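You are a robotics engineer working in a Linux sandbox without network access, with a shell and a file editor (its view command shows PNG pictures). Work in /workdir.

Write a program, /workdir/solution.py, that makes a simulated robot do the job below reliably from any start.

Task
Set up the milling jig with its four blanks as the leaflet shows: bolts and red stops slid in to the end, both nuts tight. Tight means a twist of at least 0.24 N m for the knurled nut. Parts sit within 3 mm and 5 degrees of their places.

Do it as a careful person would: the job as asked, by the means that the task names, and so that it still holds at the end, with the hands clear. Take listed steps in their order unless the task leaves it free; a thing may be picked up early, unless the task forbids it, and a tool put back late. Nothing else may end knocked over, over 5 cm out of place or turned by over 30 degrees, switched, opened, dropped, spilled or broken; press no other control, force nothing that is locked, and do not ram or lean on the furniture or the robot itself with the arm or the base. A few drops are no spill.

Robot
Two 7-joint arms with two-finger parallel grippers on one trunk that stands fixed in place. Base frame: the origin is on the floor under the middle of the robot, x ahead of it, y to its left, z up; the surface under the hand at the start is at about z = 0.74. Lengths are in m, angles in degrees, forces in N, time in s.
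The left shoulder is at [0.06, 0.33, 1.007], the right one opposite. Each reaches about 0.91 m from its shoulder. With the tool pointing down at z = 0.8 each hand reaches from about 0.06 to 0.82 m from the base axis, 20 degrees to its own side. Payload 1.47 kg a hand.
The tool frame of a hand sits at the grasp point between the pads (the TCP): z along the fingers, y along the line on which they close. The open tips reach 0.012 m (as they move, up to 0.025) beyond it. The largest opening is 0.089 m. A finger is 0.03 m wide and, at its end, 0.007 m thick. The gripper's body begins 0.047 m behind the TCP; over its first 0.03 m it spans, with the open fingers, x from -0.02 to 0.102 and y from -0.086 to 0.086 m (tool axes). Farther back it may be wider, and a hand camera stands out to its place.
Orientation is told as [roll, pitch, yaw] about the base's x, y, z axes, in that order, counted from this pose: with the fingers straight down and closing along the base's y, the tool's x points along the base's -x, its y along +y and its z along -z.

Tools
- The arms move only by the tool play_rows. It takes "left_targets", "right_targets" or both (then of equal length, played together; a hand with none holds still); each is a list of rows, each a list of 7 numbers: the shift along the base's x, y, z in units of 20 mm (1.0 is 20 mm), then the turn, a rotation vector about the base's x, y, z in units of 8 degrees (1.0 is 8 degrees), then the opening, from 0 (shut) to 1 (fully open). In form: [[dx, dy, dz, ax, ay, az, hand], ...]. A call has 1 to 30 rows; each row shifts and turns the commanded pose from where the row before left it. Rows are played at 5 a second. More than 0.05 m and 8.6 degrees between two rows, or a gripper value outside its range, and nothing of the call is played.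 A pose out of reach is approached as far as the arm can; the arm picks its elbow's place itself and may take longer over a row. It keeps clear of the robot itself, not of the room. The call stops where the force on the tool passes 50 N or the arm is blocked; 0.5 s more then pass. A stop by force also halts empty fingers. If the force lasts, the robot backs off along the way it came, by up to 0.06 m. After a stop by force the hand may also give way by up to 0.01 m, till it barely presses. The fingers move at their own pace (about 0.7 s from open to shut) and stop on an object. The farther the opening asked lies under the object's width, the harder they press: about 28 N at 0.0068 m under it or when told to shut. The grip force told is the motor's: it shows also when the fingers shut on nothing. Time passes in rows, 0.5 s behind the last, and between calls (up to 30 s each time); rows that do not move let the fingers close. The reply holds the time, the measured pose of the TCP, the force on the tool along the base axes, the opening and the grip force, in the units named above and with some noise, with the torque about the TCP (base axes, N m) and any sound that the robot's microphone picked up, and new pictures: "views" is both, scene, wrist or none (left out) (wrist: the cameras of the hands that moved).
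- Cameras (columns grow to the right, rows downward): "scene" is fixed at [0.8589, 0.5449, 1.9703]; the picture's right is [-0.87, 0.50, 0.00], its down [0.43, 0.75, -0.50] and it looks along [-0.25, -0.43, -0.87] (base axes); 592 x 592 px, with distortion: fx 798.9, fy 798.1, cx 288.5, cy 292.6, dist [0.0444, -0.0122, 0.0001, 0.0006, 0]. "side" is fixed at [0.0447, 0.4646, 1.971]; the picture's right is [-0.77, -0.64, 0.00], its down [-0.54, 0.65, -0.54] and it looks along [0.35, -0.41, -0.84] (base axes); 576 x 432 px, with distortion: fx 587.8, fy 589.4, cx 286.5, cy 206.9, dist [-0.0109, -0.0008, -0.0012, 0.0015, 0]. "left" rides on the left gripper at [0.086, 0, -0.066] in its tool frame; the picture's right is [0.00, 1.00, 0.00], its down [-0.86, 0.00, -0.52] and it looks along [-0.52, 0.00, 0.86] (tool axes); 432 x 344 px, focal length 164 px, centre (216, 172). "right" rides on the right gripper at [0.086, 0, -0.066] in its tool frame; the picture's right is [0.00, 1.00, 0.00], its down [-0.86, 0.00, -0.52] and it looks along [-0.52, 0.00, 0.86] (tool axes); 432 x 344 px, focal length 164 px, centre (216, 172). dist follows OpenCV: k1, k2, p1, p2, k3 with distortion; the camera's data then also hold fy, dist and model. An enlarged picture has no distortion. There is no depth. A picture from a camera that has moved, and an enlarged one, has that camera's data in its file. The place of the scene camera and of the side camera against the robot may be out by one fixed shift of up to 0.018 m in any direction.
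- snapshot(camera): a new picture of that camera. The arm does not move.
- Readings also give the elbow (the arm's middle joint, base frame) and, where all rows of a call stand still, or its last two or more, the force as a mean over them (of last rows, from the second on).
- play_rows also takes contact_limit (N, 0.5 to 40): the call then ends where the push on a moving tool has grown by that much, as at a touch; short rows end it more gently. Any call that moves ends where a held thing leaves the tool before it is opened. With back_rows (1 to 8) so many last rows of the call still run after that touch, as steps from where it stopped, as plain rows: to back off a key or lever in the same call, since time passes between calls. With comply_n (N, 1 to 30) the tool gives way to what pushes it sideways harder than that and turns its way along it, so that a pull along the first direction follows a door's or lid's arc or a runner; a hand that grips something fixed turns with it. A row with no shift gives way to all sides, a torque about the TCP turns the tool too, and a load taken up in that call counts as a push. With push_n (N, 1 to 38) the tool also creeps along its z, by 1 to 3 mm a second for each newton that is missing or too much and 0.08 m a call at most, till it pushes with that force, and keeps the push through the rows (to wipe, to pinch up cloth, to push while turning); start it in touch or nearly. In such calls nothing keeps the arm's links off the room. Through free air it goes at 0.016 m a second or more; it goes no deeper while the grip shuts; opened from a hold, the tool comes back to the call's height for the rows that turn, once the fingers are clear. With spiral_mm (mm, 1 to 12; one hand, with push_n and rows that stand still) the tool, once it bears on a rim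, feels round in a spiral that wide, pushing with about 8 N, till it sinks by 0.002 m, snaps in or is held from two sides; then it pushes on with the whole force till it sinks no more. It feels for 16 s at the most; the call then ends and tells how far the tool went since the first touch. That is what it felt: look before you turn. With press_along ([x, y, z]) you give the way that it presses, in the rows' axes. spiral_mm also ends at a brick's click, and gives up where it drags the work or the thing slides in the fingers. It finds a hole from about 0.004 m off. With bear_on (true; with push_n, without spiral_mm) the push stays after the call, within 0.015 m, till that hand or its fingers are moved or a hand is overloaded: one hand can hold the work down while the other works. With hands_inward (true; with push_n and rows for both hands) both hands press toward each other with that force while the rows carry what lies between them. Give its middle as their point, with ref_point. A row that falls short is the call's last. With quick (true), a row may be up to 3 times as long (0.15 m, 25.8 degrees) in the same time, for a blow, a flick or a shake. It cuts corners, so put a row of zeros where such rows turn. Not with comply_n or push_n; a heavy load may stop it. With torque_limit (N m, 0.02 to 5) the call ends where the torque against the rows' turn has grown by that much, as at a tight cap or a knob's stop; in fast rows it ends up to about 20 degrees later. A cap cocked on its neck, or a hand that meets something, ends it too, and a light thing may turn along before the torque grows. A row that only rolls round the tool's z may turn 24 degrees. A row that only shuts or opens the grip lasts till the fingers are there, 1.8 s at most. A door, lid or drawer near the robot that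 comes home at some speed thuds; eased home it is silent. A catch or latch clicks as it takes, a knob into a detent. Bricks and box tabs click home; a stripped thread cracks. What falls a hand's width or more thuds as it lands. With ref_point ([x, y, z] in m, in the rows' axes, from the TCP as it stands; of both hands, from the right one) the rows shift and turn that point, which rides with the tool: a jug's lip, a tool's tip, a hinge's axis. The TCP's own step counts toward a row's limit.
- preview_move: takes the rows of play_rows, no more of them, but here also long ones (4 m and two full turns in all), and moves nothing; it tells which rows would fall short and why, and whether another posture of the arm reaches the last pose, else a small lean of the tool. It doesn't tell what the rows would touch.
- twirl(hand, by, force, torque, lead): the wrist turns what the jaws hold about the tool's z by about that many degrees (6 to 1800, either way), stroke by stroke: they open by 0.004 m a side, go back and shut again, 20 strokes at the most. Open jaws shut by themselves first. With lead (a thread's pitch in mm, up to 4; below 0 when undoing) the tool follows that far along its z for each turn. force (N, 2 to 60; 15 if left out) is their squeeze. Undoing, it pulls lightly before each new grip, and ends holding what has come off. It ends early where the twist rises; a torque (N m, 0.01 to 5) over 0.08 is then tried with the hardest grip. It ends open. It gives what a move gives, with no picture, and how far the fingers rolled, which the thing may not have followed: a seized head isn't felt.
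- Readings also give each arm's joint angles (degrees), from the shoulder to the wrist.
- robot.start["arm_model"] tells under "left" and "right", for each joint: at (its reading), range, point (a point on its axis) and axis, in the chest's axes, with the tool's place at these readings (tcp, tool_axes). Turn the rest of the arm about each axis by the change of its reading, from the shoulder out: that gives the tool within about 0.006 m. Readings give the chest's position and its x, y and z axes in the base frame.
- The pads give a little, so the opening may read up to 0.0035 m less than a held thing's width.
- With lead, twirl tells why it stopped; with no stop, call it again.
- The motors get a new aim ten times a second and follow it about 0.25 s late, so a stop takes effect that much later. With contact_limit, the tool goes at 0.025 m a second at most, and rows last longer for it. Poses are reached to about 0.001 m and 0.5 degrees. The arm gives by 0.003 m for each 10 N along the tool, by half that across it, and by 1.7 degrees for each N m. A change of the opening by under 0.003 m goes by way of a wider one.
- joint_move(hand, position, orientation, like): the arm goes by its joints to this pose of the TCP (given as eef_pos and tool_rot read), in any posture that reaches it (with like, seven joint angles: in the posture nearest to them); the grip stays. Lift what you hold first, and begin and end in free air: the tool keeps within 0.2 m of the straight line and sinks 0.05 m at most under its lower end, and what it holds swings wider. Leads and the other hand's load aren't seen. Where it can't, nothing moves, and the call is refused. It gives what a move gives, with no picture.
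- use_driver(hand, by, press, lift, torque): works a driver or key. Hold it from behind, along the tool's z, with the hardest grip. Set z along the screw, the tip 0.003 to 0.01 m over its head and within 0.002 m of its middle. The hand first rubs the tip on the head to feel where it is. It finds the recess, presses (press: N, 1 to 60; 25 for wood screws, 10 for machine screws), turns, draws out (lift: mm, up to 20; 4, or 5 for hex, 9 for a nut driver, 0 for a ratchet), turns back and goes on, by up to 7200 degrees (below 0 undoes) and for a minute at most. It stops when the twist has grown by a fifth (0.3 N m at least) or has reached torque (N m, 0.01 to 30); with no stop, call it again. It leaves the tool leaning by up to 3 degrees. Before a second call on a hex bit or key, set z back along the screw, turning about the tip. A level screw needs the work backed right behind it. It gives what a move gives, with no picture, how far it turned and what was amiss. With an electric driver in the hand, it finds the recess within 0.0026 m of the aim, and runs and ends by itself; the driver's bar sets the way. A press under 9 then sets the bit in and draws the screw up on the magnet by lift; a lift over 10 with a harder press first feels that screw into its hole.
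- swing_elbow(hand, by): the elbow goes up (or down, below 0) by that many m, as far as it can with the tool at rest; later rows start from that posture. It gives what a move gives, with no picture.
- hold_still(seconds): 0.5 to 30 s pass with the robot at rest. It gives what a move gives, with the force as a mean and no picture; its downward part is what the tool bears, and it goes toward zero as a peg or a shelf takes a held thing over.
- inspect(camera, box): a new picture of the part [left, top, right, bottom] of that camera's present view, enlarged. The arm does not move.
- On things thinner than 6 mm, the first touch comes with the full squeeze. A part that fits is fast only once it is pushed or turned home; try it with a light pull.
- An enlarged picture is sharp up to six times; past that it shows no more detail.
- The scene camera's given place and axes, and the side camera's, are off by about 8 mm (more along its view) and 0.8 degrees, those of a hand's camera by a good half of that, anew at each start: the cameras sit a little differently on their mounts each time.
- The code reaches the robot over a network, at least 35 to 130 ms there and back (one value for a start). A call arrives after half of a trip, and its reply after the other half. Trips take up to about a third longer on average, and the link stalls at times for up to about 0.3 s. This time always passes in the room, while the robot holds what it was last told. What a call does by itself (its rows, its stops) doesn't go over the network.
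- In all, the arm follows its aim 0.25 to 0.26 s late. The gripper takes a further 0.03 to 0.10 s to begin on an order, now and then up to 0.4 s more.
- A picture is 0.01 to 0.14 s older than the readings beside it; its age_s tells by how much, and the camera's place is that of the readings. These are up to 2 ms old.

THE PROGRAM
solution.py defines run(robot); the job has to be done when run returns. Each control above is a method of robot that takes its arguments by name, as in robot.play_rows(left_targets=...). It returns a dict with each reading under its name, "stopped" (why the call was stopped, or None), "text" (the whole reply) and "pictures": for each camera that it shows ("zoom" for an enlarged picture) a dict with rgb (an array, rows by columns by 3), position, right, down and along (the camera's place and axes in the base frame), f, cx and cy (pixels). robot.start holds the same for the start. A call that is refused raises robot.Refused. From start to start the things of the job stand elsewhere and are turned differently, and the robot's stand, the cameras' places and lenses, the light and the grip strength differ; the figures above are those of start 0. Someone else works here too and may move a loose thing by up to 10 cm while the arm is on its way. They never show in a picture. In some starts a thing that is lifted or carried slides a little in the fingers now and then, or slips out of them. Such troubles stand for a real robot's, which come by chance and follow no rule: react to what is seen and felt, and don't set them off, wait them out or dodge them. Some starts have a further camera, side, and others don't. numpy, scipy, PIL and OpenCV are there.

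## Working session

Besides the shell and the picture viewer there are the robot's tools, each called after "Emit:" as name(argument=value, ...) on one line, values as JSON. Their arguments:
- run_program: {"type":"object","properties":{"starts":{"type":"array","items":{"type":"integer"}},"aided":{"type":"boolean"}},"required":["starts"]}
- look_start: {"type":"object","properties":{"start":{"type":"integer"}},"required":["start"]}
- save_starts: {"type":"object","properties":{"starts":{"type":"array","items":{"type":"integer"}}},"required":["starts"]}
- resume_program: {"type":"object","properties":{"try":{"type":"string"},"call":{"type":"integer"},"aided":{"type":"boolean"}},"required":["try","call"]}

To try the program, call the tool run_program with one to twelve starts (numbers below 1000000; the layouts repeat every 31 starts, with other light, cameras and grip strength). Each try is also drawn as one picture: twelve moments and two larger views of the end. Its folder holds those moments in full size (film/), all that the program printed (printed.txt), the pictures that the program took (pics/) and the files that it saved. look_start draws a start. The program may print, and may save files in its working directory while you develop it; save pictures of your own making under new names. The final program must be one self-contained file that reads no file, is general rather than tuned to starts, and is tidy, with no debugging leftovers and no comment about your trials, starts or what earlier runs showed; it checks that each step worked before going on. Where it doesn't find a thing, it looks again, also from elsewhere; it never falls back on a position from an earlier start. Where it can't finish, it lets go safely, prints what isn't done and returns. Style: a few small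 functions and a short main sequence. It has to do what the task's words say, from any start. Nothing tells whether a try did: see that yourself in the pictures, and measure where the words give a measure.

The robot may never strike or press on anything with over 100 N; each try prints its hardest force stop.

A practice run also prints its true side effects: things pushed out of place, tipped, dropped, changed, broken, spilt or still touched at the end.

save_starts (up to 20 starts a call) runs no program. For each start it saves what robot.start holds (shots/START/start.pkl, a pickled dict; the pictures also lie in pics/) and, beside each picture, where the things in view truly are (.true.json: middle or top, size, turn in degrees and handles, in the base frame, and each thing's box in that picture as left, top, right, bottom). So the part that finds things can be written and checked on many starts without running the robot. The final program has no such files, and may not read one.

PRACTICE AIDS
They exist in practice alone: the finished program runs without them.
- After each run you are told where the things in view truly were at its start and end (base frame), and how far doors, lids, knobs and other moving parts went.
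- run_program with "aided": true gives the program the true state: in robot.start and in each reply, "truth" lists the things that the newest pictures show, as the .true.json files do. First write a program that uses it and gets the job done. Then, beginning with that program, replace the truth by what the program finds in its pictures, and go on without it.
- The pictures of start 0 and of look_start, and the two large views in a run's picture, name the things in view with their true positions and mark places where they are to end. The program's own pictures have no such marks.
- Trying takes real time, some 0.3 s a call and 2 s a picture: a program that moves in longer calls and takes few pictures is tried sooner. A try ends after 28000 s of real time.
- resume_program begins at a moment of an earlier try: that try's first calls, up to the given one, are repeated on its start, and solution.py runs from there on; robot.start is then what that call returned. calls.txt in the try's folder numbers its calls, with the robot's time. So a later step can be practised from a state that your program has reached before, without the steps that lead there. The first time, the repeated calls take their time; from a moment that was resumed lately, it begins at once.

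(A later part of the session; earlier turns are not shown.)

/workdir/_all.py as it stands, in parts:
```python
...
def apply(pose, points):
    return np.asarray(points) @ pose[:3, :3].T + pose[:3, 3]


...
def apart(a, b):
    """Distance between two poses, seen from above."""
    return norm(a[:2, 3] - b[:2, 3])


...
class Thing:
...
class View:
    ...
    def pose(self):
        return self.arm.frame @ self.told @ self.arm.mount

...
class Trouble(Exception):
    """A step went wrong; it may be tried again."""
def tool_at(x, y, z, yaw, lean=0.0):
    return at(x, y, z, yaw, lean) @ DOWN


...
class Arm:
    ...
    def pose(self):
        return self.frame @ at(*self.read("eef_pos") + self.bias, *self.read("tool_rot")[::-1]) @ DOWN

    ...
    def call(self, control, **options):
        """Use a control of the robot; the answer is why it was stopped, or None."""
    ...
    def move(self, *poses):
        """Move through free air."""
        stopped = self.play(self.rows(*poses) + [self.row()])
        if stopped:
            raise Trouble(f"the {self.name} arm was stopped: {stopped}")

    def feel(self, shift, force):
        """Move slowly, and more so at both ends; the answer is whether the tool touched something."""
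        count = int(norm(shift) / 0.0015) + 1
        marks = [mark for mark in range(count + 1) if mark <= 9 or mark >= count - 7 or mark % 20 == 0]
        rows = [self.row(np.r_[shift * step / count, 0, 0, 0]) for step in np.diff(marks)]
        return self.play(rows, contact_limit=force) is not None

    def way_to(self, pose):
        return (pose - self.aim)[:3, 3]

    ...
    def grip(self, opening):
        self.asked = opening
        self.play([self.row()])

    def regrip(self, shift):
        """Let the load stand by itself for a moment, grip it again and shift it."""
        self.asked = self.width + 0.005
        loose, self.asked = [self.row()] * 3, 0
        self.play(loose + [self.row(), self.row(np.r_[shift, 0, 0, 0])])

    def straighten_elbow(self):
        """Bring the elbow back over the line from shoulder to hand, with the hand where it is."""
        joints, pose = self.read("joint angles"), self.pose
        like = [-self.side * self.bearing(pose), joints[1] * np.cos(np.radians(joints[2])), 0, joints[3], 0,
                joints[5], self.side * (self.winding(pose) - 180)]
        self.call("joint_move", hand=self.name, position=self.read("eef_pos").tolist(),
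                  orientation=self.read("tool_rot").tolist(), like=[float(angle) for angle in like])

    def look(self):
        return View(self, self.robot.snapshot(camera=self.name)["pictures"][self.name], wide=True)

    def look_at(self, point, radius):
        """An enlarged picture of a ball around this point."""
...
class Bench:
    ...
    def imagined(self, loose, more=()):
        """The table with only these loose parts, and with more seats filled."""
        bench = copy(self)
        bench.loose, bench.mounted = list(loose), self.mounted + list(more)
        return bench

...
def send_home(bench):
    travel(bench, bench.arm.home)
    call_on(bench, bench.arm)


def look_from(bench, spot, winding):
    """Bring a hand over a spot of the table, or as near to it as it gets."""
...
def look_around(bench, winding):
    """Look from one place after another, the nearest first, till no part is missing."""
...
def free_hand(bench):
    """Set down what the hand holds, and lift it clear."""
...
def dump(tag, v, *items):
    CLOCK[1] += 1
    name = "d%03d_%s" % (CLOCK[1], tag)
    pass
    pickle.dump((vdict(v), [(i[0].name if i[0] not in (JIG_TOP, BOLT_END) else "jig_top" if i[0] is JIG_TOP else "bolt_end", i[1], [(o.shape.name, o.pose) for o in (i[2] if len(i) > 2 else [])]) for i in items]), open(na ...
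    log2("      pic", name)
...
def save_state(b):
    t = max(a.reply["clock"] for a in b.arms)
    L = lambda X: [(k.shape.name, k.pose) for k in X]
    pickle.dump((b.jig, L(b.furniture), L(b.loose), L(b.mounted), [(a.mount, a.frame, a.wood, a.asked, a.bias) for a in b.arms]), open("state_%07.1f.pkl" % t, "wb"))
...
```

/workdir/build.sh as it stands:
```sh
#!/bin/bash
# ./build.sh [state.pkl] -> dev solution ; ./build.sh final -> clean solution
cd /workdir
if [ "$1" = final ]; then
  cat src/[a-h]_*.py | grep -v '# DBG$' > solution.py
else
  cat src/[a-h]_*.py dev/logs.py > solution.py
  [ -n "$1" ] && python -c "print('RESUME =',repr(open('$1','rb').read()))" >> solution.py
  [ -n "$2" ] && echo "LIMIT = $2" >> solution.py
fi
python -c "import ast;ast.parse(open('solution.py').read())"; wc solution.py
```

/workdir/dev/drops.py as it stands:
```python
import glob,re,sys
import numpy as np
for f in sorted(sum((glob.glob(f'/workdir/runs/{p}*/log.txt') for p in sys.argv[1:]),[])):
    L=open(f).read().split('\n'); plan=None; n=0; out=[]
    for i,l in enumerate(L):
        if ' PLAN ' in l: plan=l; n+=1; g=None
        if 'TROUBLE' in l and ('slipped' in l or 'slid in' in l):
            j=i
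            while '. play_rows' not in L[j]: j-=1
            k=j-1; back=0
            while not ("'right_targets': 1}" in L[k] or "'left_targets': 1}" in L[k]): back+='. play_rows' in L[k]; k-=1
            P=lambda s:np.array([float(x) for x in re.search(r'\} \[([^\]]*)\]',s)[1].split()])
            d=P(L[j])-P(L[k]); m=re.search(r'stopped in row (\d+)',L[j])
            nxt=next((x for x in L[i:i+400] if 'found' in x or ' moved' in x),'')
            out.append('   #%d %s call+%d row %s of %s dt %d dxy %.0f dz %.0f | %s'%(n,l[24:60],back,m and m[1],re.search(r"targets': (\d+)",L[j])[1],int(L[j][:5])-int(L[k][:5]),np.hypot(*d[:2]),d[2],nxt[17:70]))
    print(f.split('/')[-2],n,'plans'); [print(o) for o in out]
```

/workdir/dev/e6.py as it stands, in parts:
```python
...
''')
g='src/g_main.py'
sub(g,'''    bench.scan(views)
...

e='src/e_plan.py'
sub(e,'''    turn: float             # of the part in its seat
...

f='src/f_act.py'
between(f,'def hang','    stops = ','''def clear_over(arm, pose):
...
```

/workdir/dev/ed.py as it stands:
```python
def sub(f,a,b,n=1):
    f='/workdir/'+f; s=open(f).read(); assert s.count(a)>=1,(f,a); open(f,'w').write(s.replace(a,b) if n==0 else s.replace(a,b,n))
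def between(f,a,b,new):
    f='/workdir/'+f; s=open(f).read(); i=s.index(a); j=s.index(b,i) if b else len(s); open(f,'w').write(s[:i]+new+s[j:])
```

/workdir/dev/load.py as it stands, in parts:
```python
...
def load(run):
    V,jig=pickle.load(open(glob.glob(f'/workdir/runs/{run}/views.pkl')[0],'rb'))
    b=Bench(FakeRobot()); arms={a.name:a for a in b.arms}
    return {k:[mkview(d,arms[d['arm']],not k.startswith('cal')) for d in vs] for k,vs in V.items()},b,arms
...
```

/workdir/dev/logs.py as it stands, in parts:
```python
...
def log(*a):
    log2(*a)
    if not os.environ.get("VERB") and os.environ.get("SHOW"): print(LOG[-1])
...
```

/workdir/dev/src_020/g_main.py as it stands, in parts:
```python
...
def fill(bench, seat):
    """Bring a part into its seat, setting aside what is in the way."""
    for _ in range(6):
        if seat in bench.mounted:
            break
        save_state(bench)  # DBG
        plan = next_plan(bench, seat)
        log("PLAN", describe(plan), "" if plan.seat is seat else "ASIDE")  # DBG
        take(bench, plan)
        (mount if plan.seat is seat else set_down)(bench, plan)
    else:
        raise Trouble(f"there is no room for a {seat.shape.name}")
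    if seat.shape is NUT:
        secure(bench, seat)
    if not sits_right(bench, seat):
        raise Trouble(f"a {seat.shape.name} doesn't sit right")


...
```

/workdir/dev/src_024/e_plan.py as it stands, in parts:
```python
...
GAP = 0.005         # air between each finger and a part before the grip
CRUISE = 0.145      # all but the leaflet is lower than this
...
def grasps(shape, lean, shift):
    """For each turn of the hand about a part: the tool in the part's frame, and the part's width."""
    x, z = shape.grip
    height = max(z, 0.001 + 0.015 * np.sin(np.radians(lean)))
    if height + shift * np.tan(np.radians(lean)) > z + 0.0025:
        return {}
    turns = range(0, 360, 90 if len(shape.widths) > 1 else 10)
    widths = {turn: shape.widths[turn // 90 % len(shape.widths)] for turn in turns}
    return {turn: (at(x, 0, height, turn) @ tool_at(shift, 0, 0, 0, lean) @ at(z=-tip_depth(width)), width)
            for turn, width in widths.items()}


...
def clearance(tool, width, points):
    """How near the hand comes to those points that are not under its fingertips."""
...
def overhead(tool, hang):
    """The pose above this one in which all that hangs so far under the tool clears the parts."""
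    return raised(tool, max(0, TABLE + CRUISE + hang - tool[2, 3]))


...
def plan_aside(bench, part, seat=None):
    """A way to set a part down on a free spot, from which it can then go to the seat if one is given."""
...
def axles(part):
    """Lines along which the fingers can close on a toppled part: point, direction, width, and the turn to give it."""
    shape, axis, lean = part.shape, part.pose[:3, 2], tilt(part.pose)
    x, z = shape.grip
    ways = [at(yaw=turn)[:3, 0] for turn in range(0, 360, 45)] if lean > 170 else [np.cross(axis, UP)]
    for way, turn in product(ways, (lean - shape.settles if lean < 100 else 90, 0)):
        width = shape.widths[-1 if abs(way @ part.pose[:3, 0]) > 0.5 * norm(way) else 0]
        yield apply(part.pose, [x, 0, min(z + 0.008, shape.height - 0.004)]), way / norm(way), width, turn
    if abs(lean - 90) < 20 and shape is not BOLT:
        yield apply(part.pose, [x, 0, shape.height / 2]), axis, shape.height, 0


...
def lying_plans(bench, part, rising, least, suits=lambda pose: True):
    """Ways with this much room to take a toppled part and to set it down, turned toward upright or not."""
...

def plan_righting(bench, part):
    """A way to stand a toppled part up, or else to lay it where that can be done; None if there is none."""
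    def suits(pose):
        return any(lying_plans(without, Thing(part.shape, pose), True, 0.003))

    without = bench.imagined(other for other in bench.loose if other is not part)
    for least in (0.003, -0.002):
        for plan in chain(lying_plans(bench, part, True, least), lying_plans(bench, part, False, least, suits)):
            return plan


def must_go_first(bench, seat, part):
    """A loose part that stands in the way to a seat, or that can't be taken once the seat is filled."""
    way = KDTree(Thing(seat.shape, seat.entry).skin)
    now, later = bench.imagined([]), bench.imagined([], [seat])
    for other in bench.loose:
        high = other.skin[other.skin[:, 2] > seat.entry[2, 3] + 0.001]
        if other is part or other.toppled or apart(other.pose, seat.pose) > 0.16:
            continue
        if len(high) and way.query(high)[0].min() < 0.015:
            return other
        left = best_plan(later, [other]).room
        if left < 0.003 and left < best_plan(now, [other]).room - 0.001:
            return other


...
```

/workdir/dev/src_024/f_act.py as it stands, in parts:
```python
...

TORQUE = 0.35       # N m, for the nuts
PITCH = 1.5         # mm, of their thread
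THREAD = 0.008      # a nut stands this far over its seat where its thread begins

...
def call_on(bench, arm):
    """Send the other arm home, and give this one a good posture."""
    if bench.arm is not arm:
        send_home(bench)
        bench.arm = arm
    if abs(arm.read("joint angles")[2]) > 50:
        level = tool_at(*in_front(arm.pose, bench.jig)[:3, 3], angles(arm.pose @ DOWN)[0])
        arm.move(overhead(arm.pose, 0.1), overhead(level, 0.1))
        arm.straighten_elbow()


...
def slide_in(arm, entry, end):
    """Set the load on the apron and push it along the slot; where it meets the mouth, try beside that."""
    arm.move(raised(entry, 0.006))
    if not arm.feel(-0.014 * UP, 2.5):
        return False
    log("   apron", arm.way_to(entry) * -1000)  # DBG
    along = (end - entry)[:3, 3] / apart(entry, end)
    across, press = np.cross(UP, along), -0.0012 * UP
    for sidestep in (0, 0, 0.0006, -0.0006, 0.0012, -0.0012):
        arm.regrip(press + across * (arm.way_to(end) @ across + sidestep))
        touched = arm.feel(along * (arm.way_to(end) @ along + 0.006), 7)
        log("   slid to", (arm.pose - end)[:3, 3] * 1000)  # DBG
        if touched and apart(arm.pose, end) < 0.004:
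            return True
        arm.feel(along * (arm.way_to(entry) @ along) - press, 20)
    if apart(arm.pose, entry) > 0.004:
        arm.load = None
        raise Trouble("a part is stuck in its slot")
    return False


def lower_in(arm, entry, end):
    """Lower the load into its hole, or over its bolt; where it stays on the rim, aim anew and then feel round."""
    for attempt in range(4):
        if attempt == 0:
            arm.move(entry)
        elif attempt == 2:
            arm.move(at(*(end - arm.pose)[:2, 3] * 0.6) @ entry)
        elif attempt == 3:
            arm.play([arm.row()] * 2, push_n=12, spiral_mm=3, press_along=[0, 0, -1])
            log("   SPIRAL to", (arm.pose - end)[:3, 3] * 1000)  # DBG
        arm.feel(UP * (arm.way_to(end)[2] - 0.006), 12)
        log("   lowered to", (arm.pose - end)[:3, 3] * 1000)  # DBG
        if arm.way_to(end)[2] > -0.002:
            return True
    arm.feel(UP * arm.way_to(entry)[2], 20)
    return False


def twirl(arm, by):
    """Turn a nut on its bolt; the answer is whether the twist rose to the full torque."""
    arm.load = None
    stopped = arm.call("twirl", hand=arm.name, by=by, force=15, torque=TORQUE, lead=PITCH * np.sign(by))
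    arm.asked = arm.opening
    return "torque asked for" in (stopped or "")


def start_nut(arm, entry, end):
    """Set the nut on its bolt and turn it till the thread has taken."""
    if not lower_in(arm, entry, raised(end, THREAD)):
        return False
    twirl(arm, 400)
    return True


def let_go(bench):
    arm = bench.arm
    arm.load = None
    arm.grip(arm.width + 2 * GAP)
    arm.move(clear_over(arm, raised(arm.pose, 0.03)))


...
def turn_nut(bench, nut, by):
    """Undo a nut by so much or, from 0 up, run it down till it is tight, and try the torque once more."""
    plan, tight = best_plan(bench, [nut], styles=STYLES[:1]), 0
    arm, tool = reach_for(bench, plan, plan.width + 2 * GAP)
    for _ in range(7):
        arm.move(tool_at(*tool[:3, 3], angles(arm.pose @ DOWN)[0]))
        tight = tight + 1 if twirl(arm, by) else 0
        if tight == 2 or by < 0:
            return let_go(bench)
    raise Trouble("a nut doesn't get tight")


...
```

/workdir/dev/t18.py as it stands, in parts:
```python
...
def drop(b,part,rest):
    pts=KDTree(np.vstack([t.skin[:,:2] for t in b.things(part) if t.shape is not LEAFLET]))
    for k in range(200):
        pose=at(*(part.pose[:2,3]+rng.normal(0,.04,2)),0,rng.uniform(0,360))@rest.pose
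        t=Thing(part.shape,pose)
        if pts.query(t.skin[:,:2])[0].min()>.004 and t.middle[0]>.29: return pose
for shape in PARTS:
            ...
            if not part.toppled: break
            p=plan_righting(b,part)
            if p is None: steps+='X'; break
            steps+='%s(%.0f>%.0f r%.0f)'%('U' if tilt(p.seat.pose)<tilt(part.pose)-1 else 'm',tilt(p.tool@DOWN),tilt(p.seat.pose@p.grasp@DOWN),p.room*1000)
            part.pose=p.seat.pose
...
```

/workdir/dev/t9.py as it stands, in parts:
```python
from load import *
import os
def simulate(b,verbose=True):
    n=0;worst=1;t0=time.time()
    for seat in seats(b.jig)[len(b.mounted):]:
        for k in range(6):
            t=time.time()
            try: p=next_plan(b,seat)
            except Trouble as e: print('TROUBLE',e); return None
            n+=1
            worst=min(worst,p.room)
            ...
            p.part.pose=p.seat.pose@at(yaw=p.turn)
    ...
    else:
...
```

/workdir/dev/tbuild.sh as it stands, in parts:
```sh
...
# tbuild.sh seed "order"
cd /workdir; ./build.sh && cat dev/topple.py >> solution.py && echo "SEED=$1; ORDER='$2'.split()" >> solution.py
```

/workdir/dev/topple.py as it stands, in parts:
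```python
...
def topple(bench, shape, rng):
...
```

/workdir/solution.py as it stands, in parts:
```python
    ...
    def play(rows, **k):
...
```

```bash
cd /workdir
cd dev; cat > /tmp/e1.py <<'EOF'
from ed import *
between('src/f_act.py','    for sidestep in (0, 0,','def lower_in','''    for sidestep in arm.side * np.array([0.0004, 0.0009, 0, 0.0013, -0.0006]):    # the shoulder joint lags a little
        arm.regrip(press + across * (arm.way_to(end) @ across + sidestep))
        touched = arm.feel(along * (arm.way_to(end) @ along + 0.006), 7)
        log("   slid to", (arm.pose - end)[:3, 3] * 1000)  # DBG
        if touched and apart(arm.pose, end) < 0.004:
            return True
        shoved = apart(arm.pose, entry) > 0.008
        arm.feel(along * (arm.way_to(entry) @ along) - press, 20)
        if shoved:
            break
    if apart(arm.pose, entry) > 0.004:
        arm.load = None
        raise Trouble("a part is stuck in its slot")
    return False


''')
sub('src/f_act.py','''    """Set the load on the apron and push it along the slot; where it meets the mouth, try beside that."""''','''    """Set the load on the apron and push it along the slot.

    Where it meets the mouth, try beside that, unless it may have been shoved along the fingers.
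    """''')
sub('src/f_act.py','TORQUE = 0.35       # N m, for the nuts\nPITCH = 1.5         # mm, of their thread\n','''TORQUES = np.linspace(0.335, 0.265, 8)      # N m, for a nut; less each time, as a weak grip slips
PITCH = 1.5         # mm, of its thread
''')
between('src/f_act.py','def twirl(','def start_nut','''def twirl(arm, by, torque):
    """Turn a nut on its bolt, and the open hand back; the answer is whether the twist rose to this torque."""
    start, arm.load = arm.aim, None
    stopped = arm.call("twirl", hand=arm.name, by=by, force=15, torque=float(torque), lead=PITCH if by > 0 else -PITCH)
    arm.grip(arm.width + 3 * GAP)
    arm.move(start)
    return "torque asked for" in (stopped or "")


''')
sub('src/f_act.py','twirl(arm, 400)','twirl(arm, 400, TORQUES[0])')
between('src/f_act.py','    for _ in range(7):\n        arm.move(tool_at(*tool','    raise Trouble("a nut doesn\'t get tight")','''    arm.move(tool)
    for torque in TORQUES:
        tight += twirl(arm, 120 if tight else by, torque)
        if tight == 2 or by < 0:
            return let_go(bench)
''')
sub('src/f_act.py','''        arm.move(overhead(arm.pose, 0.1), overhead(level, 0.1))
        arm.straighten_elbow()''','''        arm.move(overhead(arm.pose, 0.1), overhead(level, 0.1))
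        if arm.pose[2, 3] > TABLE + CRUISE + 0.09:
            arm.straighten_elbow()''')
sub('src/e_plan.py','''        yield apply(part.pose, [x, 0, min(z + 0.008, shape.height - 0.004)]), way''','''        yield apply(part.pose, [x, 0, min(z + 0.008, shape.height - reserve)]), way''')
sub('src/e_plan.py','''    x, z = shape.grip
    ways =''','''    (x, z), reserve = shape.grip, 0.007 if lean > 170 else 0.004
    ways =''')
between('src/e_plan.py','def plan_righting','def must_go_first','''def plan_righting(bench, part, least):
    """A way to stand a toppled part up, or else to lay it where that can be done; None if there is none."""
    def suits(pose):
        return any(lying_plans(without, Thing(part.shape, pose), True, 0.003))

    without = bench.imagined(other for other in bench.loose if other is not part)
    return next(chain(lying_plans(bench, part, True, least), lying_plans(bench, part, False, least, suits)), None)


def plan_clearing(bench, part):
    """A way to set aside a standing part that keeps the hands from a toppled one."""
    standing = [other for other in bench.loose if not other.toppled]
    plan = standing and plan_righting(bench.imagined(set(bench.loose) - set(standing)), part, 0.003)
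    if plan:
        aside = plan_aside(bench, min(standing, key=lambda other: clearance(plan.tool, plan.width, other.skin)))
        return aside if aside and aside.room > -0.003 else None


def plan_recovery(bench, part):
    return plan_righting(bench, part, 0.003) or plan_clearing(bench, part) or plan_righting(bench, part, -0.002)


''')
sub('src/g_main.py','plan_righting(bench, part)','plan_recovery(bench, part)')
sub('dev/topple.py','plan_righting(bench, part)','plan_recovery(bench, part)')
sub('dev/t18.py','plan_righting(b,part)','plan_recovery(b,part)')
sub('dev/t18.py',"            steps+='%s(%.0f","            if p.part is not part: steps+='A'; p.part.pose=p.seat.pose@at(yaw=p.turn); continue\n            steps+='%s(%.0f")
sub('dev/t18.py',"range(4)","range(6)")
sub('dev/t18.py',".min()>.004",".min()>.001")
EOF
python /tmp/e1.py; nproc; (for s in "bolt" "stop" "pin liner clamp washer" "blank" "nut"; do VERB= timeout 550 python t18.py 3 12 $s > /tmp/t18_${s%% *}.txt 2>&1 & done; wait); cat /tmp/t18_*.txt | cut -c1-420; rm -f log.txt
```

```text
2
blank 76 fail 0 / 12 1.3s 
    U(30>46 r7)  m(30>30 r7)U(30>46 r7)  U(30>46 r7)  U(30>46 r7)  m(20>20 r7)U(12>64 r7)  U(21>55 r7)  m(14>14 r7)U(30>46 r7)  U(0>76 r7)  U(30>46 r7)  m(14>14 r7)U(21>55 r7)  U(0>76 r7)  m(14>14 r7)U(30>46 r7)
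blank 180 fail 0 / 12 3.9s 
    U(21>69 r7)U(45>45 r7)  U(21>69 r7)U(30>60 r7)  U(60>30 r7)U(69>21 r7)  U(60>30 r7)U(30>60 r7)  m(15>15 r6)U(60>30 r7)U(30>60 r7)  U(21>69 r7)U(45>45 r7)  U(60>30 r7)U(30>60 r7)  U(21>69 r7)U(21>69 r7)  U(60>30 r7)U(45>45 r7)  m(30>30 r7)U(60>30 r7)U(30>60 r7)  U(60>30 r7)U(45>45 r7)  U(21>69 r7)U(45>45 r7)
bolt 96 fail 3 / 12 1.2s 
    U(30>66 r7)  X[ 0.17 -0.09]  m(15>15 r3)U(21>75 r7)  U(30>66 r7)  U(21>75 r7)  U(12>84 r7)  X[ 0.18 -0.19]  m(0>0 r7)U(30>66 r7)  U(21>75 r7)  U(12>84 r4)  X[ 0.18 -0.05]  U(21>75 r7)
bolt 93 fail 1 / 12 2.0s 
    m(30>30 r2)U(12>81 r7)  m(0>0 r2)U(60>33 r7)  m(0>0 r7)U(30>63 r7)  m(0>0 r7)U(60>33 r7)  m(30>30 r-1)U(30>63 r7)  X[ 0.19 -0.12]  U(30>63 r7)  m(0>0 r7)U(60>33 r7)  U(12>81 r3)  m(0>0 r7)U(12>81 r7)  m(15>15 r7)U(21>72 r7)  m(15>15 r7)U(60>33 r7)
nut 44 fail 0 / 12 0.6s 
    U(30>14 r7)  U(21>23 r7)  U(21>23 r7)  U(30>14 r7)  U(30>14 r7)  U(30>14 r7)  U(30>14 r-1)  U(21>23 r7)  U(21>23 r7)  U(30>14 r7)  U(30>14 r7)  U(15>59 r7)
nut 90 fail 0 / 12 1.4s 
    m(0>0 r7)U(60>30 r7)  U(21>69 r7)  U(60>30 r7)  m(0>0 r7)U(21>69 r7)  U(21>69 r7)  U(21>69 r7)  m(0>0 r7)U(60>30 r7)  m(0>0 r7)U(21>69 r7)  U(21>69 r7)  U(60>30 r7)  m(15>15 r7)U(21>69 r7)  U(21>69 r7)
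pin 90 fail 3 / 12 2.2s 
    X[ 0.23 -0.22]  U(30>60 r7)  U(60>30 r7)  U(21>69 r7)  m(30>30 r-0)U(21>69 r7)  U(30>60 r7)  X[ 0.33 -0.21]  U(30>60 r7)  m(15>15 r7)U(30>60 r7)  m(0>0 r7)U(30>60 r7)  m(0>0 r7)U(30>60 r7)  X[ 0.33 -0.31]
liner 90 fail 0 / 12 1.0s 
    U(30>60 r7)  U(30>60 r7)  U(30>60 r7)  U(30>60 r7)  U(30>60 r7)  U(30>60 r7)  U(30>60 r7)  m(30>30 r-0)U(60>30 r4)  m(30>30 r1)U(30>60 r7)  U(30>60 r7)  U(30>60 r7)  m(0>0 r7)U(30>60 r7)
clamp 90 fail 0 / 12 0.7s 
    U(15>65 r6)  U(30>20 r7)  U(30>20 r7)  U(30>20 r7)  U(30>20 r7)  U(15>35 r7)  U(30>20 r7)  U(30>20 r7)  U(30>20 r7)  m(0>0 r7)U(21>29 r7)  U(30>20 r7)  U(30>20 r7)
washer 90 fail 0 / 12 0.6s 
    U(21>24 r7)  U(21>24 r7)  U(21>24 r7)  U(15>30 r7)  U(15>30 r7)  U(21>24 r7)  U(21>24 r7)  U(21>24 r7)  U(21>24 r7)  U(21>24 r7)  U(21>24 r7)  U(15>30 r7)
stop 98 fail 1 / 12 4.3s 
    m(15>15 r7)U(60>38 r7)  m(0>0 r7)U(60>38 r7)  m(0>0 r7)U(60>38 r7)  m(45>45 r-0)U(60>38 r7)  U(60>38 r7)  m(0>0 r7)U(60>38 r7)  m(21>21 r7)U(60>38 r7)  m(8>8 r-1)U(60>38 r4)  X[ 0.11 -0.11]  m(0>0 r7)U(60>38 r7)  m(0>0 r7)U(60>38 r7)  m(0>0 r7)U(60>38 r7)
stop 98 fail 2 / 12 1.5s 
    U(60>38 r7)  m(0>0 r7)U(60>38 r7)  U(60>38 r7)  m(0>0 r7)U(60>38 r7)  m(0>0 r7)U(60>38 r7)  U(60>38 r7)  m(8>8 r7)U(60>38 r7)  m(0>0 r7)U(60>38 r7)  m(8>8 r-1)U(60>38 r6)  m(8>8 r7)U(60>38 r7)  X[-0.01 -0.22]  X[ 0.04 -0.21]
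stop 90 fail 0 / 12 0.5s 
    m(15>15 r7)U(30>60 r7)  m(0>0 r-0)U(30>60 r7)  U(45>45 r7)  U(30>60 r7)  U(21>69 r7)  m(15>15 r7)U(30>60 r7)  U(21>69 r7)  U(30>60 r7)  m(15>15 r7)U(30>60 r7)  U(21>69 r7)  m(0>0 r7)U(45>45 r7)  U(30>60 r7)
stop 90 fail 2 / 12 0.8s 
    U(60>30 r7)  m(12>12 r7)U(21>69 r7)  m(0>0 r7)U(30>60 r7)  m(0>0 r7)U(30>60 r7)  U(30>60 r7)  U(30>60 r7)  m(0>0 r7)U(30>60 r7)  X[ 0.14 -0.11]  X[ 0.17 -0.11]  m(0>0 r7)U(21>69 r7)  m(0>0 r7)U(30>60 r7)  U(30>60 r7)
stop 145 fail 2 / 12 0.7s 
    U(45>45 r7)U(30>25 r7)  U(21>69 r7)U(30>25 r7)  U(12>78 r7)U(30>25 r7)  m(0>0 r7)U(12>78 r7)U(30>25 r7)  U(45>45 r7)U(30>25 r7)  U(45>45 r7)U(30>25 r7)  U(12>78 r-1)U(12>43 r7)  X[ 0.15 -0.08]  m(0>0 r7)U(12>78 r7)U(30>25 r7)  U(12>78 r7)U(30>25 r7)  U(45>45 r7)U(30>25 r7)  X[ 0.14 -0.08]Traceback (most recent call last):
  File "/tmp/e1.py", line 1, in <module>
    from ed import *
ModuleNotFoundError: No module named 'ed'
```

```bash
cd /workdir/dev; PYTHONPATH=. python /tmp/e1.py && sed -i 's/t.middle\[0\]>.29/t.middle[0]>.29 and apply(inv(b.jig),t.skin)[:,0].max()<(.15 if abs(t.middle[1]-b.jig[1,3])<.24 else .4)/' t18.py && (for s in "bolt pin liner blank nut" "stop"; do timeout 570 python t18.py 4 20 $s > /tmp/t18_${s%% *}.txt 2>&1 & done; wait); cat /tmp/t18_bolt.txt /tmp/t18_stop.txt | awk '/fail/{print; next}{n=split($0,a,"  "); s=""; for(i=1;i<=n;i++) if(a[i]~/\[|A|r-/) s=s"  "a[i]; print s}' | cut -c1-330; rm -f log.txt
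```

```text
bolt 96 fail 0 / 20 0.6s 
  AU(21>75 r7)
bolt 93 fail 0 / 20 1.0s 
  Am(0>0 r6)U(30>63 r7)  U(21>72 r-1)  Am(0>0 r7)U(60>33 r7)  AU(21>72 r7)  Am(0>0 r7)U(21>72 r7)
pin 90 fail 2 / 20 0.8s 
  X[ 0.29 -0.26]  X[ 0.26 -0.27]
liner 90 fail 0 / 20 0.5s 

blank 76 fail 0 / 20 0.5s 

blank 180 fail 0 / 20 1.5s 

nut 44 fail 0 / 20 0.2s 

nut 90 fail 0 / 20 0.4s 

nut 180 fail 0 / 20 2.1s 

stop 98 fail 1 / 20 1.6s 
  m(8>8 r-1)U(60>38 r7)  X[ 0.12 -0.11]
stop 98 fail 0 / 20 1.7s 
  AU(60>38 r7)  Am(8>8 r5)U(60>38 r7)
stop 90 fail 3 / 20 0.5s 
  X[ 0.06 -0.16]  X[ 0.06 -0.13]  X[ 0.03 -0.2 ]
stop 90 fail 1 / 20 1.2s 
  X[ 0.06 -0.15]  Am(0>0 r7)U(60>30 r7)  m(12>12 r-2)U(21>69 r7)
stop 145 fail 3 / 20 0.9s 
  U(21>69 r-2)U(30>25 r7)  X[ 0.08 -0.06]  AU(30>60 r7)U(30>25 r7)  X[ 0.14 -0.17]  AU(45>45 r7)U(30>25 r7)  X[ 0.03 -0.21]
```

```bash
cd /workdir; cat > dev/chaos.py <<'EOF'

# ---- dev test: open the fingers on the way, to exercise the recovery
CH = {"rng": None, "fresh": False, "n": 0}
_grasp_part, _move, _persist, _sits_right = grasp_part, Arm.move, persist, sits_right
def grasp_part(plan):
    _grasp_part(plan); CH["fresh"] = True
def _cmove(self, *poses):
    if CH["fresh"] and self.load:
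        CH["fresh"] = False
        rng = CH["rng"] = CH["rng"] or np.random.default_rng(SEED + int(self.pose[0, 3] * 1e5))
        if rng.random() < PROB:
            rows = self.rows(*poses)
            r = min(len(rows) - 1, int(rng.choice([4, 4, 5, 5, 5, 5, 6, 6, 6, 7, 7, 8, 9, 10, 12, 15])))
            rows = (rows + [self.row()] * 3)[:r + 3]
            for row in rows[r:r + 2]: row[6] = min(1, (self.width + .008) / FULL_OPENING)
            CH["n"] += 1; log("TROUBLE", "=== DROP", CH["n"], self.load.shape.name, "row", r)
            self.play(rows + [self.row()] * 4)
            self.grip(0)
    _move(self, *poses)
Arm.move = _cmove
def secure(bench, nut): pass
def sits_right(bench, seat): return seat.shape is NUT or _sits_right(bench, seat)
def persist(bench, step, *arguments):
    try:
        for attempt in range(10):
            try:
                if attempt:
                    free_hand(bench); look_around(bench, 120 if attempt % 2 else 240)
                return step(bench, *arguments)
            except Trouble as trouble:
                log("TROUBLE", trouble); last = trouble
                if str(trouble).startswith("no "): break
        raise last
    except Trouble as trouble:
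        log("TROUBLE", "=== FAILED", trouble); save_state(bench)
        CH["fresh"] = False; free_hand(bench); send_home(bench)
        seen = []
        for cam in ("scene", "side"):
            try: seen += bench.arm.robot.snapshot(camera=cam).get("truth", [])
            except Exception as e: log("no", cam)
        pickle.dump(seen, open("truth.pkl", "wb")); done = []
        for t in seen:
            c = np.array(t.get("centre", t.get("middle", [0, 0, 0])))
            shape = next((s for s in PARTS if s.name in t["name"]), None)
            if shape and not any(p.shape is shape and norm(p.middle - c) < .012 for p in bench.loose + bench.mounted) and all(norm(c - d) > .005 for d in done):
                done.append(c); log("TROUBLE", "=== LOST", t["name"], c, apply(inv(bench.jig), c))
                for w in (100, 180, 260):
                    look_from(bench, at(*c), w)
                    dump("lost_wide_" + shape.name, bench.arm.look())
                    dump("lost_" + shape.name, bench.arm.look_at(c, .085))
        raise
EOF
cat > dev/cbuild.sh <<'EOF'
#!/bin/bash
# cbuild.sh seed prob
cd /workdir; ./build.sh && cat dev/chaos.py >> solution.py && echo "SEED=$1; PROB=$2" >> solution.py
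EOF
chmod +x dev/cbuild.sh; dev/cbuild.sh 1 0.45; python - <<'EOF'
import json,glob
f=sorted(glob.glob('/workdir/shots/*/pics/*scene.true.json'))[0]; print(json.load(open(f))['things'][0])
EOF
```

```text
 1738 10380 82154 solution.py
{'name': 'bronze liner', 'centre': [0.591, 0.219, 0.757], 'size': [0.044, 0.044, 0.034], 'yaw': -118.0, 'tilt': 0, 'foot_top_z': [0.74, 0.774], 'box': [316, 422, 345, 455]}
```

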